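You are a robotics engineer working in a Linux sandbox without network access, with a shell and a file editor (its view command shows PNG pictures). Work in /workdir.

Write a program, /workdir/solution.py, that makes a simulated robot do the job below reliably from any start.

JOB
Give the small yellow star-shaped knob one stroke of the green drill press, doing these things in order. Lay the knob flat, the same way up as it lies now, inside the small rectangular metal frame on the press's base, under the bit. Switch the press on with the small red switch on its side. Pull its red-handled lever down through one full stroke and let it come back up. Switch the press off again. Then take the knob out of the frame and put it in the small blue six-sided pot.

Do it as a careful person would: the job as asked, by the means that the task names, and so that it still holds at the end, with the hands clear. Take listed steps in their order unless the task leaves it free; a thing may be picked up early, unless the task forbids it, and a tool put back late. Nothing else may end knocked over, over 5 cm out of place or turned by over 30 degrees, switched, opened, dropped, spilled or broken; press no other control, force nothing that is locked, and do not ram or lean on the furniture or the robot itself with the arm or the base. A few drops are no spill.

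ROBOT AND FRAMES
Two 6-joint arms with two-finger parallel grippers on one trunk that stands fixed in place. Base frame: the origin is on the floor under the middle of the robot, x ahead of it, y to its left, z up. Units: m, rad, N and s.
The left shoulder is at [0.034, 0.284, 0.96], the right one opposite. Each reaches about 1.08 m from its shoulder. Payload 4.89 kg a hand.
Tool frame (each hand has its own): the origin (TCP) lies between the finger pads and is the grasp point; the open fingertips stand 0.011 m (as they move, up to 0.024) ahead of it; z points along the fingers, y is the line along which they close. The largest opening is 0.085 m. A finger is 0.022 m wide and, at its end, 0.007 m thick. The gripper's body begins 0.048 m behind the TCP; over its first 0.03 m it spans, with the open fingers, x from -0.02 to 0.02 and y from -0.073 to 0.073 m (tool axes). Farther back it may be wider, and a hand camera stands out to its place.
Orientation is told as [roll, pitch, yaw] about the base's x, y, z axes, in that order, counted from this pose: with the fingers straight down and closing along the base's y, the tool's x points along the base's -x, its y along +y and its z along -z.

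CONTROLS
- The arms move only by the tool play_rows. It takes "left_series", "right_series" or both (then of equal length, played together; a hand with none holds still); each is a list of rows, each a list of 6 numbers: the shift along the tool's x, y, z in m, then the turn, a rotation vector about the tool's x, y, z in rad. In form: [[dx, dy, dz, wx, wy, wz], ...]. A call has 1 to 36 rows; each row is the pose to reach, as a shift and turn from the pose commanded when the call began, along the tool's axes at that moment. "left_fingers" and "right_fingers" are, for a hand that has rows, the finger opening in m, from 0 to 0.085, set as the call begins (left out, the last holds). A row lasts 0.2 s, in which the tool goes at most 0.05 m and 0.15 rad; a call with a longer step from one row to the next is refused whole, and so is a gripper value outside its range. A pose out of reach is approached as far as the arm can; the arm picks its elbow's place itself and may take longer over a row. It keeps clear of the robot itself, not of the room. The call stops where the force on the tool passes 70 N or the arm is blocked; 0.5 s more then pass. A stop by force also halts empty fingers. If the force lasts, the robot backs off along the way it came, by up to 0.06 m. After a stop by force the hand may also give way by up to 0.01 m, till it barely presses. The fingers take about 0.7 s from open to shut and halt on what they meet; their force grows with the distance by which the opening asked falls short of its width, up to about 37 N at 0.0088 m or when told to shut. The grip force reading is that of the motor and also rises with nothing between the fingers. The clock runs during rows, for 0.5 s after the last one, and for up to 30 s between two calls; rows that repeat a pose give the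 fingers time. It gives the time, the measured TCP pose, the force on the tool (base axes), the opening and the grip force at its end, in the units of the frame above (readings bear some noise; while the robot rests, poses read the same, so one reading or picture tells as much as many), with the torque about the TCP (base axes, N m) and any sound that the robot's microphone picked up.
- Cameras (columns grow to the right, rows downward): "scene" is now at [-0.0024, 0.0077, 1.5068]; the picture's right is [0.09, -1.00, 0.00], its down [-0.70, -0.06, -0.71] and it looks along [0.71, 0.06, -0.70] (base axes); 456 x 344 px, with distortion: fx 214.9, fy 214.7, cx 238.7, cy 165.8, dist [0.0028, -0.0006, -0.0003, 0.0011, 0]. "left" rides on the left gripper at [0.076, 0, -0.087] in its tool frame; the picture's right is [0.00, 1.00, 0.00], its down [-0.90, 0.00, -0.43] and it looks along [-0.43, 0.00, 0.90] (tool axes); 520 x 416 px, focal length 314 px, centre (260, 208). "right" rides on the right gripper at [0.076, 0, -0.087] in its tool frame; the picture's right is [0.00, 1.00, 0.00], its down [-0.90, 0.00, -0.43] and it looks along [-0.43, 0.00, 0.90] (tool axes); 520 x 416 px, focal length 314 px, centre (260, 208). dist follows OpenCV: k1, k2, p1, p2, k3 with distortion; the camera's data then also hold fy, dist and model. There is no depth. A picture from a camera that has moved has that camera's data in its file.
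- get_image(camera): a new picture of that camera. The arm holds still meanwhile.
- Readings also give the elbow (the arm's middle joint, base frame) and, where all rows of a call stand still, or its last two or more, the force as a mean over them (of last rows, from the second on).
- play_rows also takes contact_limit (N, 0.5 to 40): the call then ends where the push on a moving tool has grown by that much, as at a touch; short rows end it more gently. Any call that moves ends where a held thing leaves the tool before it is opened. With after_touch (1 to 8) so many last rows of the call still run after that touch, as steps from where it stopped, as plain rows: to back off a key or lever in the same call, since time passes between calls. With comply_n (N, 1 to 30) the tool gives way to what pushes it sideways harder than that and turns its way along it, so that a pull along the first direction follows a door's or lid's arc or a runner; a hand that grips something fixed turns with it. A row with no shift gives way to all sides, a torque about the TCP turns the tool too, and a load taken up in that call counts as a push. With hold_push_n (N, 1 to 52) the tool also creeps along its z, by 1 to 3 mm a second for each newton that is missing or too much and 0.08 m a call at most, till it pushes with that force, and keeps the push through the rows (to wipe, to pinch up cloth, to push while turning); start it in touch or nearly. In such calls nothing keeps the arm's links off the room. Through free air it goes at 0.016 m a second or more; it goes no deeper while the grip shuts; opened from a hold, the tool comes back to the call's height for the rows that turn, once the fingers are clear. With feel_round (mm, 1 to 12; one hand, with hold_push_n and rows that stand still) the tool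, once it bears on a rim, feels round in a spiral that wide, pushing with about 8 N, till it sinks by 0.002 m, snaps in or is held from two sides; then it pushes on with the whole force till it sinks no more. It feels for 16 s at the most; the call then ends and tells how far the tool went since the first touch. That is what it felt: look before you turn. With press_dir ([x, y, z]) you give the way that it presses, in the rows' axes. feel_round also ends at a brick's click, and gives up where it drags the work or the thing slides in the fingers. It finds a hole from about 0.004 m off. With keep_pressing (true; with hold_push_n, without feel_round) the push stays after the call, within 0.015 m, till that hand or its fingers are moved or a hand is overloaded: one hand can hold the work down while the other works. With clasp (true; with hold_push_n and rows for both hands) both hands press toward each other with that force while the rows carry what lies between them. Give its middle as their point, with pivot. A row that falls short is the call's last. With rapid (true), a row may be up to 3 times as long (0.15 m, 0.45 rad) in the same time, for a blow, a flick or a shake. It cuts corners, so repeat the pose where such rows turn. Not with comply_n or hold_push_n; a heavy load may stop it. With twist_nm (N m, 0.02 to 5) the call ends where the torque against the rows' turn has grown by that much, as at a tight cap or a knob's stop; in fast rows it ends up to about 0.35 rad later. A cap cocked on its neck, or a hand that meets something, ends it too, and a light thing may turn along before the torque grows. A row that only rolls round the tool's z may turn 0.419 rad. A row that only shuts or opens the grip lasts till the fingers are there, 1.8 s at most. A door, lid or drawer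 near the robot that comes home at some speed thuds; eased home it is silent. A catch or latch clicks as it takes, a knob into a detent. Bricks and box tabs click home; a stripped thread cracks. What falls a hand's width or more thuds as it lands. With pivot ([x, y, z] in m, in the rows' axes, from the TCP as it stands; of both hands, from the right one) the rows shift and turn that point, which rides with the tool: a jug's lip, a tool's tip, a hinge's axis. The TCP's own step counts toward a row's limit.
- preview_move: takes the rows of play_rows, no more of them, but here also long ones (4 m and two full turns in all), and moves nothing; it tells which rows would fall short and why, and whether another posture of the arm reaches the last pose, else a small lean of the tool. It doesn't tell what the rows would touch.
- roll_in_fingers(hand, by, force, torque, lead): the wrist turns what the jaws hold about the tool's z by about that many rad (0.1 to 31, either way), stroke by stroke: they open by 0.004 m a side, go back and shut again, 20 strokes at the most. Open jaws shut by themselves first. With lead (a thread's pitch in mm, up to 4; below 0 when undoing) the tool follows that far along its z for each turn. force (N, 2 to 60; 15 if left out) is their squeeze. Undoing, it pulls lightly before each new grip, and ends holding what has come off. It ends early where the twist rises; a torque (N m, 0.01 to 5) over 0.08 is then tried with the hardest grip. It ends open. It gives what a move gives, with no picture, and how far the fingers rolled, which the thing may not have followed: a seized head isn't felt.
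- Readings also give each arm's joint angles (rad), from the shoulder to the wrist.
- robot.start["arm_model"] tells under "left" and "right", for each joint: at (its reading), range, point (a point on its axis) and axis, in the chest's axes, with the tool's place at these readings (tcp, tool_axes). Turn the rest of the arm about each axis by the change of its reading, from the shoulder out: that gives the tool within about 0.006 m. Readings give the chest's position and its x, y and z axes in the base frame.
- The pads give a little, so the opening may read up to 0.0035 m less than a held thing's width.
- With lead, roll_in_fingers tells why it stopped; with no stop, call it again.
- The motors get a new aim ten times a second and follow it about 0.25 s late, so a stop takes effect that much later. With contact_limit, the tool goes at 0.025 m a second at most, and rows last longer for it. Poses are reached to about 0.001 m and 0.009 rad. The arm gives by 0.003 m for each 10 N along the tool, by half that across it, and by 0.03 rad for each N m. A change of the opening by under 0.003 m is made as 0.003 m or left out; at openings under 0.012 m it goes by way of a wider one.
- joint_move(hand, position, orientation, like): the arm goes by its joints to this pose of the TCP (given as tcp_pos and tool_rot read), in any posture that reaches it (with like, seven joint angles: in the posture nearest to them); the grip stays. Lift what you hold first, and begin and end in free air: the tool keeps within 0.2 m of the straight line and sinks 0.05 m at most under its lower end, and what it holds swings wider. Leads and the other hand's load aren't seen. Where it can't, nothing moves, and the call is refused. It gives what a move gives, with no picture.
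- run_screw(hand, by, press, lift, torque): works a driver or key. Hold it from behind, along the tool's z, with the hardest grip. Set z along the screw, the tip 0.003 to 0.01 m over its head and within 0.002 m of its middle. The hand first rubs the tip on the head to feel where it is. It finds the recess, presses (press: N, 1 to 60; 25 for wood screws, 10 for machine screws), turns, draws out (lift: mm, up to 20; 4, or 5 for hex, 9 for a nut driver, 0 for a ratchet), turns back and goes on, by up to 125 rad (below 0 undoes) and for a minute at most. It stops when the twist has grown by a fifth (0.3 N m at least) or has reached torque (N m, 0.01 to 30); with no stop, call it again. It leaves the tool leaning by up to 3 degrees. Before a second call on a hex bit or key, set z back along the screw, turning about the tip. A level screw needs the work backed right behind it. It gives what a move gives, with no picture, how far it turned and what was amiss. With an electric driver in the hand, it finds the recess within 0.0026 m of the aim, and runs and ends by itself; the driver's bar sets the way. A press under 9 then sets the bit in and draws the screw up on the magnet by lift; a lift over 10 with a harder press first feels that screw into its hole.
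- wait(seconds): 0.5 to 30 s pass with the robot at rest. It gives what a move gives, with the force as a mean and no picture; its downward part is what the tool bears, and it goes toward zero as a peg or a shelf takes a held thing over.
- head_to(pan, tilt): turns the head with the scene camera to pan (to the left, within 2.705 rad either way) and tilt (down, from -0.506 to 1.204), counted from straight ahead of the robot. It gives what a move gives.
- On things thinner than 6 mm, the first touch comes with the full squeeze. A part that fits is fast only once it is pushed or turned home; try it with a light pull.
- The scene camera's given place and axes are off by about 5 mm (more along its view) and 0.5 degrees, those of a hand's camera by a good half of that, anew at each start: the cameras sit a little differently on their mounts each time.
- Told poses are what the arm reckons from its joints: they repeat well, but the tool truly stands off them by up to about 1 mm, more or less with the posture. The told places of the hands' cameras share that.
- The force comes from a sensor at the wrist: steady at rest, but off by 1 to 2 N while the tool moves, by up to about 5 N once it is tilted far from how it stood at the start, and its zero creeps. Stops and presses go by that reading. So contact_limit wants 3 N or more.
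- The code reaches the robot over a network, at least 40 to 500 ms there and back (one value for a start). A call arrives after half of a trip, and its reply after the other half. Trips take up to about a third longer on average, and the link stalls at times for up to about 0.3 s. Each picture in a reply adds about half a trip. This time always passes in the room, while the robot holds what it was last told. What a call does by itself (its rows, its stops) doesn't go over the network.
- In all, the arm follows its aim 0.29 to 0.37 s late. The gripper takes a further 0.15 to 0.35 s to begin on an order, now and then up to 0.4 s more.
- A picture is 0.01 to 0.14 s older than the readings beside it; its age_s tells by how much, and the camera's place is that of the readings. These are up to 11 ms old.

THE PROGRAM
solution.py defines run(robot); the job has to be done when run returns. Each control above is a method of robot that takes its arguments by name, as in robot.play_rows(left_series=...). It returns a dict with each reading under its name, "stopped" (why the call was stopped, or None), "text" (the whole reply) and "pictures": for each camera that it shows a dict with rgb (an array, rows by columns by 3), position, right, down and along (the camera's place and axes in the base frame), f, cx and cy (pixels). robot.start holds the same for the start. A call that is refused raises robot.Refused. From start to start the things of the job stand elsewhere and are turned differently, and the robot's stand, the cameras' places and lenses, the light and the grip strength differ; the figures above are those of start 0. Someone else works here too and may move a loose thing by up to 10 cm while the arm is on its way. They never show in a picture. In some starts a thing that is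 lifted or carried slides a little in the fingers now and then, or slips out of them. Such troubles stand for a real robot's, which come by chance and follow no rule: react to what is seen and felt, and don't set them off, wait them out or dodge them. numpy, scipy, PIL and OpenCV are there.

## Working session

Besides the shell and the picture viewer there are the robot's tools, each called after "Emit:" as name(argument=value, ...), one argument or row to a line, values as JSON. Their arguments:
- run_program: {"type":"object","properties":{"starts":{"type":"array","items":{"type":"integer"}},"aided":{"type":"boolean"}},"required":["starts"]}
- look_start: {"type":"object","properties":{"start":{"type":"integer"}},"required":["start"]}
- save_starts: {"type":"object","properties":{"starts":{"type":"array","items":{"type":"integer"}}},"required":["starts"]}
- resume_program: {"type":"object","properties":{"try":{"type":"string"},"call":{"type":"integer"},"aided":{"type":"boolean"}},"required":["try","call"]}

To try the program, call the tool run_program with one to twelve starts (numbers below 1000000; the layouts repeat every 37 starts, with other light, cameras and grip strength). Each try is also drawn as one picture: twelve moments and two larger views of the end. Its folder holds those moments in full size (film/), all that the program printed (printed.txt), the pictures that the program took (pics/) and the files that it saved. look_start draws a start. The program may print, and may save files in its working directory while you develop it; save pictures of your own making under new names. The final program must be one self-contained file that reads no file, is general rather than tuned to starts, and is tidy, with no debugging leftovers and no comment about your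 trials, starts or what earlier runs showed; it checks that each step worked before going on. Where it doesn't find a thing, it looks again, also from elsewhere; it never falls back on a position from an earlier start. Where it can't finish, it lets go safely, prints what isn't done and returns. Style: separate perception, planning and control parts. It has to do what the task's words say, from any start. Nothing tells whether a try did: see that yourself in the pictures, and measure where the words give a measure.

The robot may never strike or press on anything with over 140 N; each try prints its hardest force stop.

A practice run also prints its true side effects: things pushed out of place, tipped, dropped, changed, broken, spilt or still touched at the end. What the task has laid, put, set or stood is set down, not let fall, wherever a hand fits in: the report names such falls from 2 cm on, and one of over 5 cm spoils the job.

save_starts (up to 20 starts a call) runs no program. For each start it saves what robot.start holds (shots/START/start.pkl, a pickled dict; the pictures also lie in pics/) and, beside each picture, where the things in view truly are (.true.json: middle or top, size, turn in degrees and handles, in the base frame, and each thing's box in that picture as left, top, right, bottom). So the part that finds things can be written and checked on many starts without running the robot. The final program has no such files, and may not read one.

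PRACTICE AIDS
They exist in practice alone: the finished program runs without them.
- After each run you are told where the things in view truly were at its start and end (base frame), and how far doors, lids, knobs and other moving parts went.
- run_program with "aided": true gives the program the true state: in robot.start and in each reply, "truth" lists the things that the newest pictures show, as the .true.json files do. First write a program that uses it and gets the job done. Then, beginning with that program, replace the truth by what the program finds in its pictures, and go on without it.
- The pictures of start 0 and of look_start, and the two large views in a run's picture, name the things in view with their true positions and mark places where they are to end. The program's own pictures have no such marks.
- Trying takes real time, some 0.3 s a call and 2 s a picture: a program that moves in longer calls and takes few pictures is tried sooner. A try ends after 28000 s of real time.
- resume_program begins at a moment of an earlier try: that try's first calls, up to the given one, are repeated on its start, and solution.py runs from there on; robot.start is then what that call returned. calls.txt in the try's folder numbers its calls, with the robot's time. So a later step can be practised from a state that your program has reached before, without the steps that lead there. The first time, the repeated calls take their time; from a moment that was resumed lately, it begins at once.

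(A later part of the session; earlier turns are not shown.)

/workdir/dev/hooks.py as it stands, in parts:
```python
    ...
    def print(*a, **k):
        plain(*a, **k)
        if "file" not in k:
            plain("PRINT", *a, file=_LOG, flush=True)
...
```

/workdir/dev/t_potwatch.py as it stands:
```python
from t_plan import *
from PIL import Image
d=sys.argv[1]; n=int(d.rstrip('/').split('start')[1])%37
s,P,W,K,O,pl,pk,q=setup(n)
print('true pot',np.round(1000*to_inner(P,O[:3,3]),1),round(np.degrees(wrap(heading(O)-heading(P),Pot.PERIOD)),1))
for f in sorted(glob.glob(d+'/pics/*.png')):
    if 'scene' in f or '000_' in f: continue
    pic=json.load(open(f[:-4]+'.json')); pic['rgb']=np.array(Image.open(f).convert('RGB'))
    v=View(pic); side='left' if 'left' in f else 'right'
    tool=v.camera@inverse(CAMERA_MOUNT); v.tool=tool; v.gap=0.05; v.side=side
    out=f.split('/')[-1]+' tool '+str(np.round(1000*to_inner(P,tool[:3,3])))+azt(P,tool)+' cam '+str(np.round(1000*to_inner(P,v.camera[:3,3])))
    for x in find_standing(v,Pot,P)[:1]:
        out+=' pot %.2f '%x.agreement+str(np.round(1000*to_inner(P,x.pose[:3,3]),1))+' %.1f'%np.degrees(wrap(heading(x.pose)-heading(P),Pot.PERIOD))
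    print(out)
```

Emit:
run_program(
  starts=[63130,92508,96208,92551,92593,96293,92636,92654],
)

```text
start 63130: the program ran to its end; ended at 203 s after 79 calls; force stops 0; side effects: none; picture: runs/029_start63130/film.png
truly, at the start (base frame, m): printed star knob middle [0.59, -0.178, 0.752], turned 19.0 degrees; drill press jig top [0.535, -0.03, 0.76], turned -90.0 degrees; drill press power switch middle [0.617, 0.009, 0.935], slid to 0.0 (shut 0.0, open 0.014); drill press lever middle [0.526, -0.079, 1.029], turned to -0.0 degrees (shut 0.0, open 78.0); printed plant pot middle [0.429, -0.015, 0.768], turned 172.0 degrees; drill press ram middle [0.537, -0.03, 0.943], slid to -0.0 (shut 0.0, open 0.055); drill press chuck middle [0.535, -0.03, 0.861], turned to 0.0 degrees (shut 0.0, open 360.0)
truly, at the end (base frame, m): printed star knob middle [0.43, -0.015, 0.756], turned 78.0 degrees; drill press jig top [0.535, -0.03, 0.76], turned -90.0 degrees; drill press power switch middle [0.617, 0.009, 0.935], slid to -0.0 (shut 0.0, open 0.014); drill press lever middle [0.526, -0.079, 1.029], turned to -0.0 degrees (shut 0.0, open 78.0); printed plant pot middle [0.429, -0.015, 0.768], turned 172.0 degrees; failed print middle [0.42, -0.75, 0.75], turned -90.0 degrees
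truly, parts that move: drill press power switch slides from 0 (shut) to 14 (open) mm: 0 at the start, 0 to 14 on the way, -0 at the end; drill press lever turns from 0 (shut) to 78 (open) degrees: -0 at the start, -0 to 76.6 on the way, -0 at the end; drill press ram slides from 0 (shut) to 55 (open) mm: -0 at the start, -0 to 53.5 on the way, -0 at the end; drill press chuck turns from 0 (shut) to 360 (open) degrees: 0 at the start, 0 to 118444 on the way, 118444 at the end; disc sander disc turns from 0 (shut) to 360 (open) degrees: 0 at the start, 0 to 0 on the way, 0 at the end
The job is done.

start 92508: the program ran to its end; ended at 211 s after 79 calls; force stops 0; side effects: none; picture: runs/029_start92508/film.png
truly, at the start (base frame, m): printed star knob middle [0.59, -0.178, 0.752], turned 19.0 degrees; drill press jig top [0.535, -0.03, 0.76], turned -90.0 degrees; drill press power switch middle [0.617, 0.009, 0.935], slid to 0.0 (shut 0.0, open 0.014); drill press lever middle [0.526, -0.079, 1.029], turned to -0.0 degrees (shut 0.0, open 78.0); printed plant pot middle [0.429, -0.015, 0.768], turned 172.0 degrees; drill press ram middle [0.537, -0.03, 0.943], slid to -0.0 (shut 0.0, open 0.055); drill press chuck middle [0.535, -0.03, 0.861], turned to 0.0 degrees (shut 0.0, open 360.0); disc sander disc middle [0.584, -0.43, 0.84], turned to 0.0 degrees (shut 0.0, open 360.0)
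truly, at the end (base frame, m): printed star knob middle [0.429, -0.014, 0.756], turned 64.0 degrees; drill press jig top [0.535, -0.03, 0.76], turned -90.0 degrees; drill press power switch middle [0.617, 0.009, 0.935], slid to -0.0 (shut 0.0, open 0.014); drill press lever middle [0.526, -0.079, 1.029], turned to -0.0 degrees (shut 0.0, open 78.0); printed plant pot middle [0.429, -0.014, 0.768], turned 174.0 degrees; failed print middle [0.42, -0.75, 0.75], turned -90.0 degrees
truly, parts that move: drill press power switch slides from 0 (shut) to 14 (open) mm: 0 at the start, 0 to 14 on the way, -0 at the end; drill press lever turns from 0 (shut) to 78 (open) degrees: -0 at the start, -0 to 76.6 on the way, -0 at the end; drill press ram slides from 0 (shut) to 55 (open) mm: -0 at the start, -0 to 53.5 on the way, -0 at the end; drill press chuck turns from 0 (shut) to 360 (open) degrees: 0 at the start, 0 to 119878 on the way, 119878 at the end; disc sander disc turns from 0 (shut) to 360 (open) degrees: 0 at the start, 0 to 0 on the way, 0 at the end
The job is done.

start 96208: the program ran to its end; ended at 210 s after 78 calls; force stops 0; side effects: none; picture: runs/029_start96208/film.png
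truly, at the start (base frame, m): printed star knob middle [0.59, -0.178, 0.752], turned 19.0 degrees; drill press jig top [0.535, -0.03, 0.76], turned -90.0 degrees; drill press power switch middle [0.617, 0.009, 0.935], slid to 0.0 (shut 0.0, open 0.014); drill press lever middle [0.526, -0.079, 1.029], turned to -0.0 degrees (shut 0.0, open 78.0); printed plant pot middle [0.429, -0.015, 0.768], turned 172.0 degrees; drill press ram middle [0.537, -0.03, 0.943], slid to -0.0 (shut 0.0, open 0.055); disc sander disc middle [0.584, -0.43, 0.84], turned to 0.0 degrees (shut 0.0, open 360.0); drill press chuck middle [0.535, -0.03, 0.861], turned to 0.0 degrees (shut 0.0, open 360.0)
truly, at the end (base frame, m): printed star knob middle [0.432, -0.011, 0.756], turned 76.0 degrees; drill press jig top [0.535, -0.03, 0.76], turned -90.0 degrees; drill press power switch middle [0.617, 0.009, 0.935], slid to -0.0 (shut 0.0, open 0.014); drill press lever middle [0.526, -0.079, 1.029], turned to -0.0 degrees (shut 0.0, open 78.0); printed plant pot middle [0.431, -0.012, 0.768], turned 164.0 degrees; failed print middle [0.42, -0.75, 0.75], turned -90.0 degrees
truly, parts that move: drill press power switch slides from 0 (shut) to 14 (open) mm: 0 at the start, 0 to 14 on the way, -0 at the end; drill press lever turns from 0 (shut) to 78 (open) degrees: -0 at the start, -0 to 76.6 on the way, -0 at the end; drill press ram slides from 0 (shut) to 55 (open) mm: -0 at the start, -0 to 53.5 on the way, -0 at the end; disc sander disc turns from 0 (shut) to 360 (open) degrees: 0 at the start, 0 to 0 on the way, 0 at the end; drill press chuck turns from 0 (shut) to 360 (open) degrees: 0 at the start, 0 to 113274 on the way, 113274 at the end
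The job is done.

start 92551: the program ran to its end; ended at 210 s after 78 calls; force stops 0; side effects: none; picture: runs/029_start92551/film.png
truly, at the start (base frame, m): printed star knob middle [0.788, -0.168, 0.752], turned 96.0 degrees; drill press jig top [0.682, 0.074, 0.76], turned -45.0 degrees; drill press power switch middle [0.713, 0.159, 0.935], slid to 0.0 (shut 0.0, open 0.014); drill press lever middle [0.711, 0.033, 1.029], turned to -0.0 degrees (shut 0.0, open 78.0); printed plant pot middle [0.606, -0.023, 0.768], turned 72.0 degrees; drill press ram middle [0.683, 0.075, 0.943], slid to -0.0 (shut 0.0, open 0.055)
truly, at the end (base frame, m): printed star knob middle [0.605, -0.023, 0.756], turned 83.0 degrees; drill press jig top [0.682, 0.074, 0.76], turned -45.0 degrees; drill press power switch middle [0.713, 0.159, 0.935], slid to 0.0 (shut 0.0, open 0.014); drill press lever middle [0.711, 0.033, 1.029], turned to -0.0 degrees (shut 0.0, open 78.0); printed plant pot middle [0.606, -0.023, 0.768], turned 72.0 degrees; filament spool middle [0.282, 0.962, 0.71], turned -39.0 degrees
truly, parts that move: drill press power switch slides from 0 (shut) to 14 (open) mm: 0 at the start, 0 to 14 on the way, 0 at the end; drill press lever turns from 0 (shut) to 78 (open) degrees: -0 at the start, -0 to 76.6 on the way, -0 at the end; drill press ram slides from 0 (shut) to 55 (open) mm: -0 at the start, -0 to 53.5 on the way, -0 at the end; red model car rear wheels turns from 0 (shut) to 360 (open) degrees: -0 at the start, -0 to -0 on the way, -0 at the end; red model car front wheels turns from 0 (shut) to 360 (open) degrees: -0 at the start, -0 to -0 on the way, -0 at the end; drill press chuck turns from 0 (shut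) to 360 (open) degrees: 0 at the start, 0 to 144644 on the way, 144644 at the end; disc sander disc turns from 0 (shut) to 360 (open) degrees: 0 at the start, 0 to 0 on the way, 0 at the end; disc sander power switch slides from 0 (shut) to 14 (open) mm: 0 at the start, 0 to 0 on the way, 0 at the end
The job is done.

start 92593: the program ran to its end; ended at 218 s after 85 calls; force stops 0; side effects: none; picture: runs/029_start92593/film.png
truly, at the start (base frame, m): printed star knob middle [0.931, -0.071, 0.752], turned -54.0 degrees; drill press jig top [0.718, 0.109, 0.76], turned -45.0 degrees; drill press power switch middle [0.748, 0.195, 0.935], slid to 0.0 (shut 0.0, open 0.014); drill press lever middle [0.746, 0.069, 1.029], turned to -0.0 degrees (shut 0.0, open 78.0); printed plant pot middle [0.639, 0.019, 0.768], turned -155.0 degrees
truly, at the end (base frame, m): printed star knob middle [0.639, 0.018, 0.756], turned -37.0 degrees; drill press jig top [0.718, 0.109, 0.76], turned -45.0 degrees; drill press power switch middle [0.748, 0.195, 0.935], slid to -0.0 (shut 0.0, open 0.014); drill press lever middle [0.746, 0.069, 1.029], turned to -0.0 degrees (shut 0.0, open 78.0); printed plant pot middle [0.639, 0.019, 0.768], turned -156.0 degrees
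truly, parts that move: drill press power switch slides from 0 (shut) to 14 (open) mm: 0 at the start, 0 to 14 on the way, -0 at the end; drill press lever turns from 0 (shut) to 78 (open) degrees: -0 at the start, -0 to 76.5 on the way, -0 at the end; drill press ram slides from 0 (shut) to 55 (open) mm: -0 at the start, -0 to 53.4 on the way, -0 at the end; drill press chuck turns from 0 (shut) to 360 (open) degrees: 0 at the start, 0 to 153766 on the way, 153766 at the end; disc sander disc turns from 0 (shut) to 360 (open) degrees: 0 at the start, 0 to 0 on the way, 0 at the end
The job is done.

start 96293: the program ran to its end; ended at 222 s after 84 calls; force stops 0; side effects: none; picture: runs/029_start96293/film.png
truly, at the start (base frame, m): printed star knob middle [0.931, -0.071, 0.752], turned -54.0 degrees; drill press jig top [0.718, 0.109, 0.76], turned -45.0 degrees; drill press power switch middle [0.748, 0.195, 0.935], slid to 0.0 (shut 0.0, open 0.014); drill press lever middle [0.746, 0.069, 1.029], turned to -0.0 degrees (shut 0.0, open 78.0); printed plant pot middle [0.639, 0.019, 0.768], turned -155.0 degrees
truly, at the end (base frame, m): printed star knob middle [0.644, 0.021, 0.756], turned -23.0 degrees; drill press jig top [0.718, 0.109, 0.76], turned -45.0 degrees; drill press power switch middle [0.748, 0.195, 0.935], slid to -0.0 (shut 0.0, open 0.014); drill press lever middle [0.746, 0.069, 1.029], turned to -0.0 degrees (shut 0.0, open 78.0); printed plant pot middle [0.644, 0.021, 0.768], turned -159.0 degrees; model car middle [0.424, 0.877, 0.928], turned 105.0 degrees; filament spool middle [0.317, 0.997, 0.71], turned -39.0 degrees; filament spool middle [0.386, 0.928, 0.71], turned -83.0 degrees
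truly, parts that move: drill press power switch slides from 0 (shut) to 14 (open) mm: 0 at the start, 0 to 14 on the way, -0 at the end; drill press lever turns from 0 (shut) to 78 (open) degrees: -0 at the start, -0 to 76.6 on the way, -0 at the end; red model car rear wheels turns from 0 (shut) to 360 (open) degrees: -0 at the start, -0 to -0 on the way, -0 at the end; red model car front wheels turns from 0 (shut) to 360 (open) degrees: -0 at the start, -0 to -0 on the way, -0 at the end; drill press ram slides from 0 (shut) to 55 (open) mm: -0 at the start, -0 to 53.5 on the way, -0 at the end; drill press chuck turns from 0 (shut) to 360 (open) degrees: 0 at the start, 0 to 155766 on the way, 155766 at the end; disc sander disc turns from 0 (shut) to 360 (open) degrees: 0 at the start, 0 to 0 on the way, 0 at the end
The job is done.

start 92636: the program ran to its end; ended at 230 s after 83 calls; force stops 0; side effects: none; picture: runs/029_start92636/film.png
truly, at the start (base frame, m): printed star knob middle [0.878, -0.004, 0.752], turned 4.0 degrees; drill press jig top [0.647, 0.109, 0.76], turned -45.0 degrees; drill press power switch middle [0.678, 0.195, 0.935], slid to 0.0 (shut 0.0, open 0.014); drill press lever middle [0.675, 0.069, 1.029], turned to -0.0 degrees (shut 0.0, open 78.0); printed plant pot middle [0.541, 0.046, 0.768], turned 72.0 degrees; drill press ram middle [0.648, 0.111, 0.943], slid to -0.0 (shut 0.0, open 0.055); drill press chuck middle [0.647, 0.109, 0.861], turned to 0.0 degrees (shut 0.0, open 360.0)
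truly, at the end (base frame, m): printed star knob middle [0.542, 0.045, 0.756], turned 52.0 degrees; drill press jig top [0.647, 0.109, 0.76], turned -45.0 degrees; drill press power switch middle [0.678, 0.195, 0.935], slid to -0.0 (shut 0.0, open 0.014); drill press lever middle [0.675, 0.069, 1.029], turned to -0.0 degrees (shut 0.0, open 78.0); printed plant pot middle [0.542, 0.045, 0.768], turned 73.0 degrees
truly, parts that move: drill press power switch slides from 0 (shut) to 14 (open) mm: 0 at the start, 0 to 14 on the way, -0 at the end; drill press lever turns from 0 (shut) to 78 (open) degrees: -0 at the start, -0 to 76.6 on the way, -0 at the end; drill press ram slides from 0 (shut) to 55 (open) mm: -0 at the start, -0 to 53.5 on the way, -0 at the end; drill press chuck turns from 0 (shut) to 360 (open) degrees: 0 at the start, 0 to 154529 on the way, 154529 at the end; blue model car rear wheels turns from 0 (shut) to 360 (open) degrees: -0 at the start, -0 to -0 on the way, -0 at the end; disc sander disc turns from 0 (shut) to 360 (open) degrees: 0 at the start, 0 to 0 on the way, 0 at the end; red model car rear wheels turns from 0 (shut) to 360 (open) degrees: -0 at the start, -0 to -0 on the way, -0 at the end; red model car front wheels turns from 0 (shut) to 360 (open) degrees: -0 at the start, -0 to -0 on the way, -0 at the end
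The job is done.

start 92654: the program ran to its end; ended at 240 s after 92 calls; force stops 0; side effects: none; picture: runs/029_start92654/film.png
truly, at the start (base frame, m): printed star knob middle [0.811, -0.265, 0.752], turned -149.0 degrees; drill press jig top [0.718, 0.039, 0.76], turned -45.0 degrees; drill press power switch middle [0.748, 0.124, 0.935], slid to 0.0 (shut 0.0, open 0.014); drill press lever middle [0.746, -0.002, 1.029], turned to -0.0 degrees (shut 0.0, open 78.0); printed plant pot middle [0.653, -0.071, 0.768], turned 102.0 degrees; drill press ram middle [0.719, 0.04, 0.943], slid to -0.0 (shut 0.0, open 0.055)
truly, at the end (base frame, m): printed star knob middle [0.654, -0.069, 0.756], turned -147.0 degrees; drill press jig top [0.718, 0.039, 0.76], turned -45.0 degrees; drill press power switch middle [0.748, 0.124, 0.935], slid to -0.0 (shut 0.0, open 0.014); drill press lever middle [0.746, -0.002, 1.029], turned to -0.0 degrees (shut 0.0, open 78.0); printed plant pot middle [0.654, -0.07, 0.768], turned 102.0 degrees; camera lens middle [0.269, 0.962, 0.98], turned 45.0 degrees; filament spool middle [0.187, 1.057, 0.71], turned 86.0 degrees; filament spool middle [0.317, 0.926, 0.71], turned -39.0 degrees
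truly, parts that move: drill press power switch slides from 0 (shut) to 14 (open) mm: 0 at the start, 0 to 14 on the way, -0 at the end; drill press lever turns from 0 (shut) to 78 (open) degrees: -0 at the start, -0 to 76.6 on the way, -0 at the end; drill press ram slides from 0 (shut) to 55 (open) mm: -0 at the start, -0 to 53.4 on the way, -0 at the end; red model car rear wheels turns from 0 (shut) to 360 (open) degrees: -0 at the start, -0 to -0 on the way, -0 at the end; red model car front wheels turns from 0 (shut) to 360 (open) degrees: -0 at the start, -0 to -0 on the way, -0 at the end; drill press chuck turns from 0 (shut) to 360 (open) degrees: 0 at the start, 0 to 163788 on the way, 163788 at the end; disc sander disc turns from 0 (shut) to 360 (open) degrees: 0 at the start, 0 to 0 on the way, 0 at the end; disc sander power switch slides from 0 (shut) to 14 (open) mm: 0 at the start, 0 to 0 on the way, 0 at the end
The job is done.
```

```bash
cd /workdir/dev && for s in 96208 96293; do python t_potwatch.py /workdir/runs/029_start$s | (head -1; tail -9); done; cd ..; python - <<'E'
from PIL import Image, ImageDraw
import glob,os
fs=[]
for s in (96208,96293): fs+=sorted(glob.glob(f'runs/029_start{s}/pics/*.png'))[-6:]
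W,H=390,312
im=Image.new('RGB',(W*3,H*4))
for i,f in enumerate(fs):
    a=Image.open(f).convert('RGB').resize((W,H)); ImageDraw.Draw(a).text((5,5),f[14:19]+' '+os.path.basename(f),fill=(255,255,0))
    im.paste(a,((i%3)*W,(i//3)*H))
im.save('/tmp/m.png')
E
```

```text
true pot [-106.   15.  -20.] 22.0
true pot [-119.5   -7.8  -20. ] 10.0
```

View /tmp/m.png

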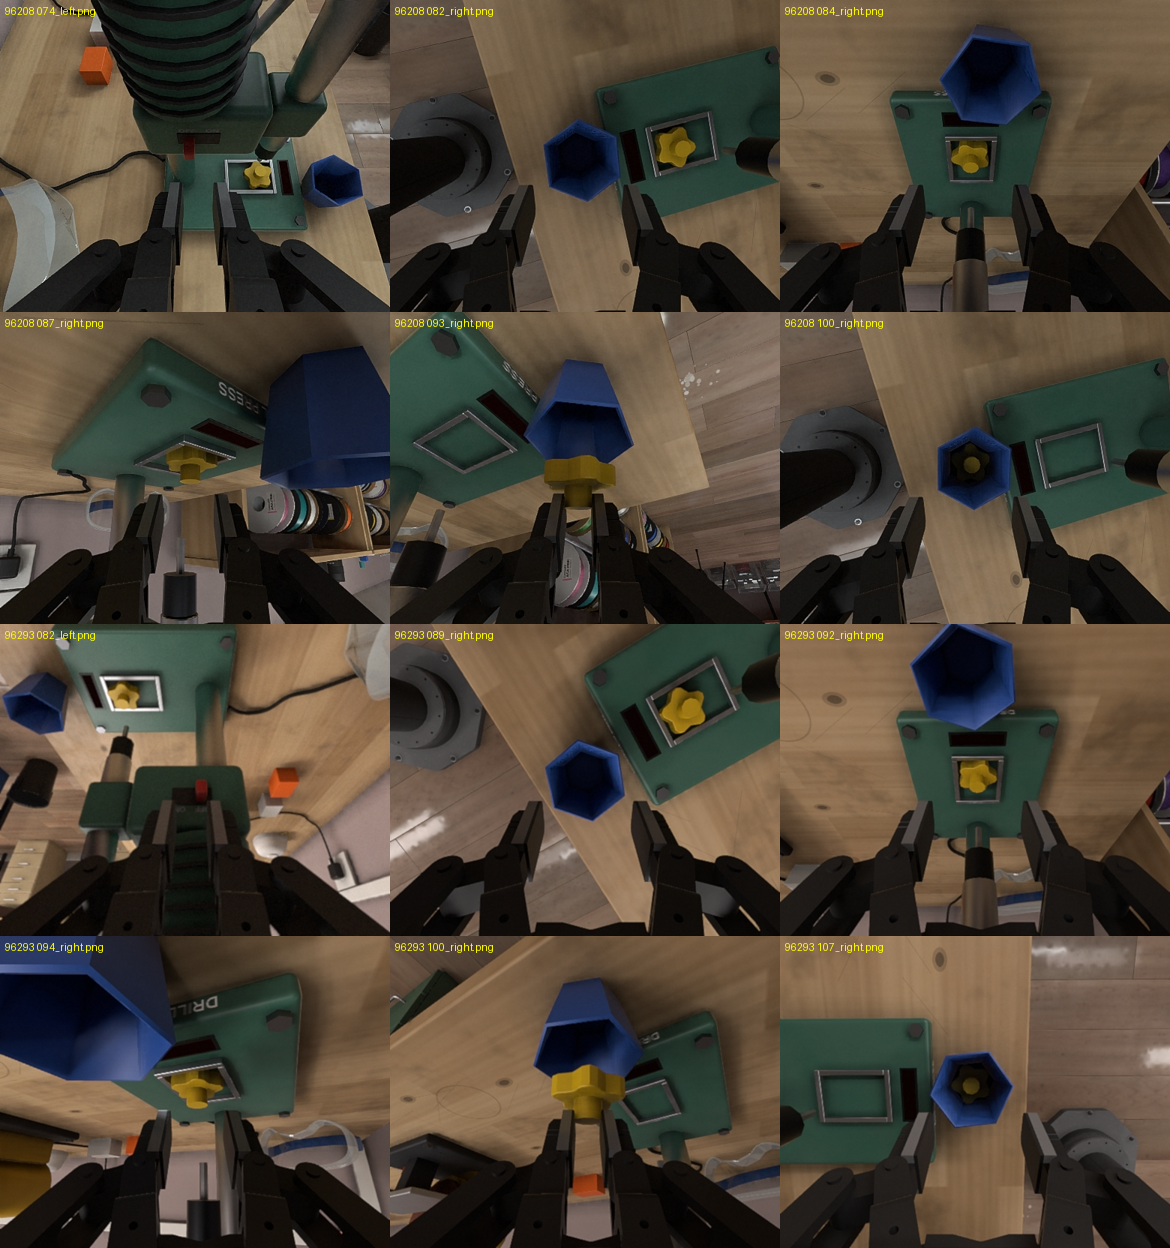

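```bash
cd /workdir/dev && for s in 96208 96293; do python t_potwatch.py /workdir/runs/029_start$s > /tmp/o.txt; head -1 /tmp/o.txt; tail -5 /tmp/o.txt; done; tail -14 ../runs/029_start96293/calls.txt
```

```text
true pot [-106.   15.  -20.] 22.0
082_right.png tool [-122.    2.  120.]  56/20 cam [-124.   49.  226.] pot 0.98 [-109.6   15.9  -20.5] 22.4
084_right.png tool [-80.   0. 125.]   1/19 cam [-180.   -0.  184.] pot 0.85 [-101.9   11.7  -20.7] 22.4
087_right.png tool [-53. -35.  64.]  40/48 cam [-141. -109.   66.] pot 0.86 [-100.3   12.9  -18.8] 19.6
093_right.png tool [-104.   16.   98.]  60/28 cam [-159.  -77.  138.] pot 0.85 [-100.8   16.6  -20.5] 21.5
100_right.png tool [-122.    3.  121.]  55/20 cam [-124.   50.  227.] pot 0.98 [-107.    19.5  -20.2] 14.4
true pot [-119.5   -7.8  -20. ] 10.0
089_right.png tool [-125.  -17.  122.]  58/15 cam [-100.   27.  226.] pot 0.98 [-116.4   -5.2  -20.4] 9.6
092_right.png tool [-81.  -0. 125.]  -1/19 cam [-181.    1.  183.] pot 0.98 [-120.3   -5.7  -20.4] 9.6
094_right.png tool [-60.  18.  65.] -21/42 cam [-168.   58.   79.] pot 0.78 [-118.5   -4.6  -23. ] 3.8
100_right.png tool [-119.   -7.   95.] -30/28 cam [-212.   47.  136.] pot 0.81 [-120.9   -4.2  -20.4] 9.8
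107_right.png tool [-119.    5.  123.] -91/16 cam [-119.  -45.  227.] pot 0.98 [-116.   -12.6  -20.5] 5.5
71 186.5 s get_image
72 190.7 s play_rows
73 192.9 s play_rows
74 195.1 s play_rows
75 197.5 s play_rows
76 197.7 s get_image
77 203.8 s play_rows
78 205.2 s play_rows
79 207.3 s play_rows
80 209.3 s play_rows
81 214.1 s play_rows
82 214.2 s get_image
83 221.0 s play_rows
84 222.4 s play_rows
```

```bash
python -c "
L=[0,5,9,10,11,12,15,20,21,22,23,24]; print([37*(5000+311*i)+l for i,l in enumerate(L)])
L=[26,27,28,29,30,31,32,33,34,35,36,16]; print([37*(10000+419*i)+l for i,l in enumerate(L)])"; ls /workdir/runs | sed 's/.*start//' | sort -n | uniq | tail -5
```

```text
[185000, 196512, 208023, 219531, 231039, 242547, 254057, 265569, 277077, 288585, 300093, 311601]
[370026, 385530, 401034, 416538, 432042, 447546, 463050, 478554, 494058, 509562, 525066, 540549]
92593
92636
92654
96208
96293
```

Emit:
run_program(
  starts=[185000,196512,208023,219531,231039,242547,254057,265569,277077,288585,300093,311601],
)

```text
start 185000: the program ran to its end; ended at 239 s after 86 calls; force stops 0; side effects: none; picture: runs/030_start185000/film.png
truly, at the start (base frame, m): printed star knob middle [0.752, -0.057, 0.752], turned 112.0 degrees; drill press jig top [0.612, 0.074, 0.76], turned -45.0 degrees; drill press power switch middle [0.642, 0.159, 0.935], slid to 0.0 (shut 0.0, open 0.014); drill press lever middle [0.64, 0.033, 1.029], turned to -0.0 degrees (shut 0.0, open 78.0); printed plant pot middle [0.58, 0.277, 0.768], turned 18.0 degrees; drill press ram middle [0.613, 0.075, 0.943], slid to -0.0 (shut 0.0, open 0.055); drill press chuck middle [0.612, 0.074, 0.861], turned to 0.0 degrees (shut 0.0, open 360.0)
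truly, at the end (base frame, m): printed star knob middle [0.58, 0.277, 0.756], turned 43.0 degrees; drill press jig top [0.612, 0.074, 0.76], turned -45.0 degrees; drill press power switch middle [0.642, 0.159, 0.935], slid to -0.0 (shut 0.0, open 0.014); drill press lever middle [0.64, 0.033, 1.029], turned to -0.0 degrees (shut 0.0, open 78.0); printed plant pot middle [0.58, 0.277, 0.768], turned 19.0 degrees; camera lens middle [0.163, 0.997, 0.98], turned 45.0 degrees; model car middle [0.318, 0.841, 0.928], turned 105.0 degrees; red model car rear wheels middle [0.307, 0.883, 0.913], turned to -0.0 degrees (shut 0.0, open 360.0); red model car front wheels middle [0.329, 0.8, 0.913], turned to -0.0 degrees (shut 0.0, open 360.0); filament spool middle [0.211, 0.962, 0.71], turned -39.0 degrees; filament spool middle [0.28, 0.893, 0.71], turned -83.0 degrees; model car middle [0.46, 0.7, 0.928], turned 120.0 degrees; filament spool middle [0.337, 0.836, 0.71], turned 43.0 degrees; filament spool middle [0.081, 1.092, 0.71], turned 86.0 degrees
truly, parts that move: drill press power switch slides from 0 (shut) to 14 (open) mm: 0 at the start, 0 to 14 on the way, -0 at the end; drill press lever turns from 0 (shut) to 78 (open) degrees: -0 at the start, -0 to 76.5 on the way, -0 at the end; drill press ram slides from 0 (shut) to 55 (open) mm: -0 at the start, -0 to 53.4 on the way, -0 at the end; drill press chuck turns from 0 (shut) to 360 (open) degrees: 0 at the start, 0 to 155750 on the way, 155750 at the end; red model car rear wheels turns from 0 (shut) to 360 (open) degrees: -0 at the start, -0 to -0 on the way, -0 at the end; red model car front wheels turns from 0 (shut) to 360 (open) degrees: -0 at the start, -0 to -0 on the way, -0 at the end; blue model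 car rear wheels turns from 0 (shut) to 360 (open) degrees: -0 at the start, -0 to -0 on the way, -0 at the end; disc sander disc turns from 0 (shut) to 360 (open) degrees: 0 at the start, 0 to 0 on the way, 0 at the end
The job is done.

start 196512: the program ran to its end; ended at 215 s after 84 calls; force stops 0; side effects: none; picture: runs/030_start196512/film.png
truly, at the start (base frame, m): printed star knob middle [0.828, -0.074, 0.752], turned 137.0 degrees; drill press jig top [0.612, 0.003, 0.76], turned -45.0 degrees; drill press power switch middle [0.642, 0.089, 0.935], slid to 0.0 (shut 0.0, open 0.014); drill press lever middle [0.64, -0.037, 1.029], turned to -0.0 degrees (shut 0.0, open 78.0); printed plant pot middle [0.445, 0.08, 0.768], turned 50.0 degrees; drill press ram middle [0.613, 0.005, 0.943], slid to -0.0 (shut 0.0, open 0.055); drill press chuck middle [0.612, 0.003, 0.861], turned to 0.0 degrees (shut 0.0, open 360.0)
truly, at the end (base frame, m): printed star knob middle [0.446, 0.081, 0.756], turned 150.0 degrees; drill press jig top [0.612, 0.003, 0.76], turned -45.0 degrees; drill press power switch middle [0.642, 0.089, 0.935], slid to -0.0 (shut 0.0, open 0.014); drill press lever middle [0.64, -0.037, 1.029], turned to -0.0 degrees (shut 0.0, open 78.0); printed plant pot middle [0.445, 0.081, 0.768], turned 51.0 degrees; camera lens middle [0.163, 0.926, 0.98], turned 45.0 degrees; filament spool middle [0.211, 0.891, 0.71], turned -39.0 degrees; filament spool middle [0.28, 0.822, 0.71], turned -83.0 degrees
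truly, parts that move: drill press power switch slides from 0 (shut) to 14 (open) mm: 0 at the start, 0 to 14 on the way, -0 at the end; drill press lever turns from 0 (shut) to 78 (open) degrees: -0 at the start, -0 to 76.6 on the way, -0 at the end; drill press ram slides from 0 (shut) to 55 (open) mm: -0 at the start, -0 to 53.5 on the way, -0 at the end; drill press chuck turns from 0 (shut) to 360 (open) degrees: 0 at the start, 0 to 160085 on the way, 160085 at the end; red model car rear wheels turns from 0 (shut) to 360 (open) degrees: -0 at the start, -0 to -0 on the way, -0 at the end; red model car front wheels turns from 0 (shut) to 360 (open) degrees: -0 at the start, -0 to -0 on the way, -0 at the end; blue model car rear wheels turns from 0 (shut) to 360 (open) degrees: -0 at the start, -0 to -0 on the way, -0 at the end; disc sander disc turns from 0 (shut) to 360 (open) degrees: 0 at the start, 0 to 0 on the way, 0 at the end
The job is done.

start 208023: the program ran to its end; ended at 244 s after 84 calls; force stops 0; side effects: none; picture: runs/030_start208023/film.png
truly, at the start (base frame, m): printed star knob middle [0.585, 0.029, 0.752], turned -66.0 degrees; drill press jig top [0.682, 0.074, 0.76], turned -45.0 degrees; drill press power switch middle [0.713, 0.16, 0.935], slid to 0.0 (shut 0.0, open 0.014); drill press lever middle [0.711, 0.034, 1.029], turned to -0.0 degrees (shut 0.0, open 78.0); printed plant pot middle [0.457, 0.116, 0.768], turned -83.0 degrees; drill press ram middle [0.683, 0.075, 0.943], slid to -0.0 (shut 0.0, open 0.055)
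truly, at the end (base frame, m): printed star knob middle [0.457, 0.118, 0.756], turned -19.0 degrees; drill press jig top [0.682, 0.074, 0.76], turned -45.0 degrees; drill press power switch middle [0.713, 0.16, 0.935], slid to -0.0 (shut 0.0, open 0.014); drill press lever middle [0.711, 0.034, 1.029], turned to -0.0 degrees (shut 0.0, open 78.0); printed plant pot middle [0.457, 0.117, 0.768], turned -85.0 degrees; model car middle [0.389, 0.841, 0.928], turned 105.0 degrees; red model car rear wheels middle [0.378, 0.883, 0.913], turned to -0.0 degrees (shut 0.0, open 360.0); filament spool middle [0.282, 0.962, 0.71], turned -39.0 degrees
truly, parts that move: drill press power switch slides from 0 (shut) to 14 (open) mm: 0 at the start, 0 to 14 on the way, -0 at the end; drill press lever turns from 0 (shut) to 78 (open) degrees: -0 at the start, -0 to 76.5 on the way, -0 at the end; drill press ram slides from 0 (shut) to 55 (open) mm: -0 at the start, -0 to 53.4 on the way, -0 at the end; red model car rear wheels turns from 0 (shut) to 360 (open) degrees: -0 at the start, -0 to -0 on the way, -0 at the end; red model car front wheels turns from 0 (shut) to 360 (open) degrees: -0 at the start, -0 to -0 on the way, -0 at the end; drill press chuck turns from 0 (shut) to 360 (open) degrees: 0 at the start, 0 to 165069 on the way, 165069 at the end; disc sander disc turns from 0 (shut) to 360 (open) degrees: 0 at the start, 0 to 0 on the way, 0 at the end
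The job is done.

start 219531: the program ran to its end; ended at 223 s after 84 calls; force stops 0; side effects: none; picture: runs/030_start219531/film.png
truly, at the start (base frame, m): printed star knob middle [0.749, -0.188, 0.752], turned 151.0 degrees; drill press jig top [0.718, 0.039, 0.76], turned -45.0 degrees; drill press power switch middle [0.748, 0.124, 0.935], slid to 0.0 (shut 0.0, open 0.014); drill press lever middle [0.746, -0.002, 1.029], turned to -0.0 degrees (shut 0.0, open 78.0); printed plant pot middle [0.588, 0.006, 0.768], turned 175.0 degrees; drill press ram middle [0.719, 0.04, 0.943], slid to -0.0 (shut 0.0, open 0.055)
truly, at the end (base frame, m): printed star knob middle [0.588, 0.006, 0.756], turned 152.0 degrees; drill press jig top [0.718, 0.039, 0.76], turned -45.0 degrees; drill press power switch middle [0.748, 0.124, 0.935], slid to -0.0 (shut 0.0, open 0.014); drill press lever middle [0.746, -0.002, 1.029], turned to -0.0 degrees (shut 0.0, open 78.0); printed plant pot middle [0.588, 0.006, 0.768], turned 175.0 degrees
truly, parts that move: drill press power switch slides from 0 (shut) to 14 (open) mm: 0 at the start, 0 to 14 on the way, -0 at the end; drill press lever turns from 0 (shut) to 78 (open) degrees: -0 at the start, -0 to 76.6 on the way, -0 at the end; drill press ram slides from 0 (shut) to 55 (open) mm: -0 at the start, -0 to 53.5 on the way, -0 at the end; drill press chuck turns from 0 (shut) to 360 (open) degrees: 0 at the start, 0 to 154522 on the way, 154522 at the end; disc sander disc turns from 0 (shut) to 360 (open) degrees: 0 at the start, 0 to 0 on the way, 0 at the end
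The job is done.

start 231039: the program ran to its end; ended at 251 s after 86 calls; force stops 0; side effects: none; picture: runs/030_start231039/film.png
truly, at the start (base frame, m): printed star knob middle [0.747, -0.165, 0.752], turned 68.0 degrees; drill press jig top [0.824, -0.067, 0.76], turned -45.0 degrees; drill press power switch middle [0.854, 0.018, 0.935], slid to 0.0 (shut 0.0, open 0.014); drill press lever middle [0.852, -0.108, 1.029], turned to -0.0 degrees (shut 0.0, open 78.0); printed plant pot middle [0.8, 0.174, 0.768], turned 153.0 degrees
truly, at the end (base frame, m): printed star knob middle [0.8, 0.174, 0.756], turned 52.0 degrees; drill press jig top [0.824, -0.067, 0.76], turned -45.0 degrees; drill press power switch middle [0.854, 0.018, 0.935], slid to -0.0 (shut 0.0, open 0.014); drill press lever middle [0.852, -0.108, 1.029], turned to -0.0 degrees (shut 0.0, open 78.0); printed plant pot middle [0.801, 0.174, 0.768], turned 153.0 degrees; camera lens middle [0.269, 0.947, 0.95], turned 45.0 degrees; filament spool middle [0.224, 1.02, 0.71], turned -169.0 degrees; filament spool middle [0.293, 0.951, 0.71], turned 86.0 degrees; filament spool middle [0.423, 0.82, 0.71], turned -39.0 degrees
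truly, parts that move: drill press power switch slides from 0 (shut) to 14 (open) mm: 0 at the start, 0 to 14 on the way, -0 at the end; drill press lever turns from 0 (shut) to 78 (open) degrees: -0 at the start, -0 to 76.6 on the way, -0 at the end; drill press ram slides from 0 (shut) to 55 (open) mm: -0 at the start, -0 to 53.5 on the way, -0 at the end; drill press chuck turns from 0 (shut) to 360 (open) degrees: 0 at the start, 0 to 171166 on the way, 171166 at the end; disc sander disc turns from 0 (shut) to 360 (open) degrees: 0 at the start, 0 to 0 on the way, 0 at the end; blue model car front wheels turns from 0 (shut) to 360 (open) degrees: -0 at the start, -0 to -0 on the way, -0 at the end
The job is done.

start 242547: the program ran to its end; ended at 246 s after 86 calls; force stops 0; side effects: none; picture: runs/030_start242547/film.png
truly, at the start (base frame, m): printed star knob middle [0.786, -0.115, 0.752], turned 180.0 degrees; drill press jig top [0.753, 0.074, 0.76], turned -45.0 degrees; drill press power switch middle [0.784, 0.159, 0.935], slid to 0.0 (shut 0.0, open 0.014); drill press lever middle [0.781, 0.033, 1.029], turned to -0.0 degrees (shut 0.0, open 78.0); printed plant pot middle [0.721, 0.199, 0.768], turned 41.0 degrees
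truly, at the end (base frame, m): printed star knob middle [0.722, 0.199, 0.756], turned 166.0 degrees; drill press jig top [0.753, 0.074, 0.76], turned -45.0 degrees; drill press power switch middle [0.784, 0.159, 0.935], slid to -0.0 (shut 0.0, open 0.014); drill press lever middle [0.781, 0.033, 1.029], turned to -0.0 degrees (shut 0.0, open 78.0); printed plant pot middle [0.721, 0.199, 0.768], turned 41.0 degrees; filament spool middle [0.222, 1.092, 0.71], turned 86.0 degrees; filament spool middle [0.352, 0.962, 0.71], turned -39.0 degrees
truly, parts that move: drill press power switch slides from 0 (shut) to 14 (open) mm: 0 at the start, 0 to 14 on the way, -0 at the end; drill press lever turns from 0 (shut) to 78 (open) degrees: -0 at the start, -0 to 76.6 on the way, -0 at the end; red model car rear wheels turns from 0 (shut) to 360 (open) degrees: -0 at the start, -0 to -0 on the way, -0 at the end; red model car front wheels turns from 0 (shut) to 360 (open) degrees: -0 at the start, -0 to -0 on the way, -0 at the end; drill press ram slides from 0 (shut) to 55 (open) mm: -0 at the start, -0 to 53.5 on the way, -0 at the end; drill press chuck turns from 0 (shut) to 360 (open) degrees: 0 at the start, 0 to 160468 on the way, 160468 at the end; disc sander disc turns from 0 (shut) to 360 (open) degrees: 0 at the start, 0 to 0 on the way, 0 at the end
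The job is done.

start 254057: the program ran to its end; ended at 226 s after 81 calls; force stops 0; side effects: none; picture: runs/030_start254057/film.png
truly, at the start (base frame, m): printed star knob middle [0.699, -0.133, 0.752], turned 13.0 degrees; drill press jig top [0.682, 0.003, 0.76], turned -45.0 degrees; drill press power switch middle [0.713, 0.089, 0.935], slid to 0.0 (shut 0.0, open 0.014); drill press lever middle [0.711, -0.037, 1.029], turned to -0.0 degrees (shut 0.0, open 78.0); printed plant pot middle [0.495, 0.006, 0.768], turned 27.0 degrees
truly, at the end (base frame, m): printed star knob middle [0.496, 0.005, 0.756], turned 52.0 degrees; drill press jig top [0.682, 0.003, 0.76], turned -45.0 degrees; drill press power switch middle [0.713, 0.089, 0.935], slid to -0.0 (shut 0.0, open 0.014); drill press lever middle [0.711, -0.037, 1.029], turned to -0.0 degrees (shut 0.0, open 78.0); printed plant pot middle [0.495, 0.006, 0.768], turned 27.0 degrees; filament spool middle [0.408, 0.765, 0.71], turned 43.0 degrees
truly, parts that move: drill press power switch slides from 0 (shut) to 14 (open) mm: 0 at the start, 0 to 14 on the way, -0 at the end; drill press lever turns from 0 (shut) to 78 (open) degrees: -0 at the start, -0 to 76.6 on the way, -0 at the end; drill press ram slides from 0 (shut) to 55 (open) mm: -0 at the start, -0 to 53.5 on the way, -0 at the end; drill press chuck turns from 0 (shut) to 360 (open) degrees: 0 at the start, 0 to 169768 on the way, 169768 at the end; disc sander disc turns from 0 (shut) to 360 (open) degrees: 0 at the start, 0 to 0 on the way, 0 at the end; red model car rear wheels turns from 0 (shut) to 360 (open) degrees: -0 at the start, -0 to -0 on the way, -0 at the end; red model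 car front wheels turns from 0 (shut) to 360 (open) degrees: -0 at the start, -0 to -0 on the way, -0 at the end
The job is done.

start 265569: the program ran to its end; ended at 232 s after 86 calls; force stops 0; side effects: none; picture: runs/030_start265569/film.png
truly, at the start (base frame, m): printed star knob middle [0.73, 0.054, 0.752], turned -101.0 degrees; drill press jig top [0.541, 0.074, 0.76], turned -45.0 degrees; drill press power switch middle [0.572, 0.159, 0.935], slid to 0.0 (shut 0.0, open 0.014); drill press lever middle [0.569, 0.033, 1.029], turned to -0.0 degrees (shut 0.0, open 78.0); printed plant pot middle [0.351, 0.105, 0.768], turned -127.0 degrees; drill press ram middle [0.542, 0.075, 0.943], slid to -0.0 (shut 0.0, open 0.055); drill press chuck middle [0.541, 0.074, 0.861], turned to 0.0 degrees (shut 0.0, open 360.0)
truly, at the end (base frame, m): printed star knob middle [0.35, 0.104, 0.756], turned -86.0 degrees; drill press jig top [0.541, 0.074, 0.76], turned -45.0 degrees; drill press power switch middle [0.572, 0.159, 0.935], slid to -0.0 (shut 0.0, open 0.014); drill press lever middle [0.569, 0.033, 1.029], turned to -0.0 degrees (shut 0.0, open 78.0); printed plant pot middle [0.35, 0.105, 0.768], turned -127.0 degrees; red model car front wheels middle [0.259, 0.8, 0.913], turned to -0.0 degrees (shut 0.0, open 360.0); model car middle [0.248, 0.841, 0.928], turned 105.0 degrees; filament spool middle [0.209, 0.893, 0.71], turned -83.0 degrees; filament spool middle [0.266, 0.836, 0.71], turned 43.0 degrees; filament spool middle [0.14, 0.962, 0.71], turned -39.0 degrees
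truly, parts that move: drill press power switch slides from 0 (shut) to 14 (open) mm: 0 at the start, 0 to 14 on the way, -0 at the end; drill press lever turns from 0 (shut) to 78 (open) degrees: -0 at the start, -0 to 76.5 on the way, -0 at the end; drill press ram slides from 0 (shut) to 55 (open) mm: -0 at the start, -0 to 53.4 on the way, -0 at the end; drill press chuck turns from 0 (shut) to 360 (open) degrees: 0 at the start, 0 to 155811 on the way, 155811 at the end; red model car front wheels turns from 0 (shut) to 360 (open) degrees: -0 at the start, -0 to -0 on the way, -0 at the end; blue model car rear wheels turns from 0 (shut) to 360 (open) degrees: -0 at the start, -0 to -0 on the way, -0 at the end; blue model car front wheels turns from 0 (shut) to 360 (open) degrees: -0 at the start, -0 to -0 on the way, -0 at the end; disc sander disc turns from 0 (shut) to 360 (open) degrees: 0 at the start, 0 to 0 on the way, 0 at the end
The job is done.

start 277077: the program ran to its end; ended at 263 s after 103 calls; force stops 0; side effects: none; picture: runs/030_start277077/film.png
truly, at the start (base frame, m): printed star knob middle [0.921, -0.198, 0.752], turned 58.0 degrees; drill press jig top [0.785, 0.02, 0.76], turned -90.0 degrees; drill press power switch middle [0.867, 0.059, 0.935], slid to 0.0 (shut 0.0, open 0.014); drill press lever middle [0.776, -0.029, 1.029], turned to -0.0 degrees (shut 0.0, open 78.0); printed plant pot middle [0.765, 0.208, 0.768], turned 124.0 degrees
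truly, at the end (base frame, m): printed star knob middle [0.766, 0.207, 0.756], turned 65.0 degrees; drill press jig top [0.785, 0.02, 0.76], turned -90.0 degrees; drill press power switch middle [0.867, 0.059, 0.935], slid to 0.0 (shut 0.0, open 0.014); drill press lever middle [0.776, -0.029, 1.029], turned to -0.0 degrees (shut 0.0, open 78.0); printed plant pot middle [0.765, 0.208, 0.768], turned 124.0 degrees
truly, parts that move: drill press power switch slides from 0 (shut) to 14 (open) mm: 0 at the start, 0 to 14 on the way, 0 at the end; drill press lever turns from 0 (shut) to 78 (open) degrees: -0 at the start, -0 to 76.6 on the way, -0 at the end; drill press ram slides from 0 (shut) to 55 (open) mm: -0 at the start, -0 to 53.4 on the way, -0 at the end; drill press chuck turns from 0 (shut) to 360 (open) degrees: 0 at the start, 0 to 150508 on the way, 150508 at the end; disc sander disc turns from 0 (shut) to 360 (open) degrees: 0 at the start, 0 to 0 on the way, 0 at the end
The job is done.

start 288585: the program ran to its end; ended at 233 s after 82 calls; force stops 0; side effects: none; picture: runs/030_start288585/film.png
truly, at the start (base frame, m): printed star knob middle [0.711, -0.003, 0.752], turned 122.0 degrees; drill press jig top [0.612, 0.074, 0.76], turned -45.0 degrees; drill press power switch middle [0.642, 0.159, 0.935], slid to 0.0 (shut 0.0, open 0.014); drill press lever middle [0.64, 0.033, 1.029], turned to -0.0 degrees (shut 0.0, open 78.0); printed plant pot middle [0.47, 0.17, 0.768], turned -165.0 degrees; drill press ram middle [0.613, 0.075, 0.943], slid to -0.0 (shut 0.0, open 0.055); drill press chuck middle [0.612, 0.074, 0.861], turned to 0.0 degrees (shut 0.0, open 360.0)
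truly, at the end (base frame, m): printed star knob middle [0.469, 0.17, 0.756], turned 149.0 degrees; drill press jig top [0.612, 0.074, 0.76], turned -45.0 degrees; drill press power switch middle [0.642, 0.159, 0.935], slid to -0.0 (shut 0.0, open 0.014); drill press lever middle [0.64, 0.033, 1.029], turned to -0.0 degrees (shut 0.0, open 78.0); printed plant pot middle [0.47, 0.17, 0.768], turned -165.0 degrees; model car middle [0.318, 0.841, 0.928], turned 105.0 degrees; red model car rear wheels middle [0.307, 0.883, 0.913], turned to -0.0 degrees (shut 0.0, open 360.0); red model car front wheels middle [0.329, 0.8, 0.913], turned to -0.0 degrees (shut 0.0, open 360.0); filament spool middle [0.211, 0.962, 0.71], turned -39.0 degrees; filament spool middle [0.28, 0.893, 0.71], turned -83.0 degrees; model car middle [0.46, 0.7, 0.928], turned 120.0 degrees; filament spool middle [0.337, 0.836, 0.71], turned 43.0 degrees; filament spool middle [0.081, 1.092, 0.71], turned 86.0 degrees
truly, parts that move: drill press power switch slides from 0 (shut) to 14 (open) mm: 0 at the start, 0 to 14 on the way, -0 at the end; drill press lever turns from 0 (shut) to 78 (open) degrees: -0 at the start, -0 to 76.6 on the way, -0 at the end; drill press ram slides from 0 (shut) to 55 (open) mm: -0 at the start, -0 to 53.5 on the way, -0 at the end; drill press chuck turns from 0 (shut) to 360 (open) degrees: 0 at the start, 0 to 163242 on the way, 163242 at the end; red model car rear wheels turns from 0 (shut) to 360 (open) degrees: -0 at the start, -0 to -0 on the way, -0 at the end; red model car front wheels turns from 0 (shut) to 360 (open) degrees: -0 at the start, -0 to -0 on the way, -0 at the end; blue model car rear wheels turns from 0 (shut) to 360 (open) degrees: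 -0 at the start, -0 to -0 on the way, -0 at the end; disc sander disc turns from 0 (shut) to 360 (open) degrees: 0 at the start, 0 to 0 on the way, 0 at the end
The job is done.

start 300093: the program ran to its end; ended at 216 s after 84 calls; force stops 0; side effects: none; picture: runs/030_start300093/film.png
truly, at the start (base frame, m): printed star knob middle [0.723, -0.183, 0.752], turned -145.0 degrees; drill press jig top [0.682, 0.074, 0.76], turned -45.0 degrees; drill press power switch middle [0.713, 0.159, 0.935], slid to 0.0 (shut 0.0, open 0.014); drill press lever middle [0.711, 0.033, 1.029], turned to -0.0 degrees (shut 0.0, open 78.0); printed plant pot middle [0.532, 0.213, 0.768], turned -141.0 degrees; drill press ram middle [0.683, 0.075, 0.943], slid to -0.0 (shut 0.0, open 0.055)
truly, at the end (base frame, m): printed star knob middle [0.533, 0.213, 0.756], turned -87.0 degrees; drill press jig top [0.682, 0.074, 0.76], turned -45.0 degrees; drill press power switch middle [0.713, 0.159, 0.935], slid to -0.0 (shut 0.0, open 0.014); drill press lever middle [0.711, 0.033, 1.029], turned to -0.0 degrees (shut 0.0, open 78.0); printed plant pot middle [0.532, 0.213, 0.768], turned -141.0 degrees; red model car rear wheels middle [0.378, 0.883, 0.913], turned to -0.0 degrees (shut 0.0, open 360.0); model car middle [0.389, 0.841, 0.928], turned 105.0 degrees; filament spool middle [0.282, 0.962, 0.71], turned -39.0 degrees; filament spool middle [0.351, 0.893, 0.71], turned -83.0 degrees
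truly, parts that move: drill press power switch slides from 0 (shut) to 14 (open) mm: 0 at the start, 0 to 14 on the way, -0 at the end; drill press lever turns from 0 (shut) to 78 (open) degrees: -0 at the start, -0 to 76.6 on the way, -0 at the end; drill press ram slides from 0 (shut) to 55 (open) mm: -0 at the start, -0 to 53.5 on the way, -0 at the end; red model car rear wheels turns from 0 (shut) to 360 (open) degrees: -0 at the start, -0 to -0 on the way, -0 at the end; red model car front wheels turns from 0 (shut) to 360 (open) degrees: -0 at the start, -0 to -0 on the way, -0 at the end; drill press chuck turns from 0 (shut) to 360 (open) degrees: 0 at the start, 0 to 148628 on the way, 148628 at the end; disc sander disc turns from 0 (shut) to 360 (open) degrees: 0 at the start, 0 to 0 on the way, 0 at the end; disc sander power switch slides from 0 (shut) to 14 (open) mm: 0 at the start, 0 to 0 on the way, 0 at the end
The job is done.

start 311601: the program ran to its end; ended at 252 s after 87 calls; force stops 0; side effects: none; picture: runs/030_start311601/film.png
truly, at the start (base frame, m): printed star knob middle [0.849, -0.098, 0.752], turned 95.0 degrees; drill press jig top [0.612, 0.003, 0.76], turned -45.0 degrees; drill press power switch middle [0.642, 0.089, 0.935], slid to 0.0 (shut 0.0, open 0.014); drill press lever middle [0.64, -0.037, 1.029], turned to -0.0 degrees (shut 0.0, open 78.0); printed plant pot middle [0.588, 0.217, 0.768], turned -11.0 degrees; drill press ram middle [0.613, 0.005, 0.943], slid to -0.0 (shut 0.0, open 0.055); drill press chuck middle [0.612, 0.003, 0.861], turned to 0.0 degrees (shut 0.0, open 360.0)
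truly, at the end (base frame, m): printed star knob middle [0.588, 0.217, 0.756], turned 57.0 degrees; drill press jig top [0.612, 0.003, 0.76], turned -45.0 degrees; drill press power switch middle [0.642, 0.089, 0.935], slid to -0.0 (shut 0.0, open 0.014); drill press lever middle [0.64, -0.037, 1.029], turned to -0.0 degrees (shut 0.0, open 78.0); printed plant pot middle [0.588, 0.217, 0.768], turned -11.0 degrees
truly, parts that move: drill press power switch slides from 0 (shut) to 14 (open) mm: 0 at the start, 0 to 14 on the way, -0 at the end; drill press lever turns from 0 (shut) to 78 (open) degrees: -0 at the start, -0 to 76.6 on the way, -0 at the end; drill press ram slides from 0 (shut) to 55 (open) mm: -0 at the start, -0 to 53.5 on the way, -0 at the end; drill press chuck turns from 0 (shut) to 360 (open) degrees: 0 at the start, 0 to 152369 on the way, 152369 at the end; blue model car rear wheels turns from 0 (shut) to 360 (open) degrees: -0 at the start, -0 to -0 on the way, -0 at the end; disc sander disc turns from 0 (shut) to 360 (open) degrees: 0 at the start, 0 to 0 on the way, 0 at the end; red model car rear wheels turns from 0 (shut) to 360 (open) degrees: -0 at the start, -0 to -0 on the way, -0 at the end; red model car front wheels turns from 0 (shut) to 360 (open) degrees: -0 at the start, -0 to -0 on the way, -0 at the end
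The job is done.
```

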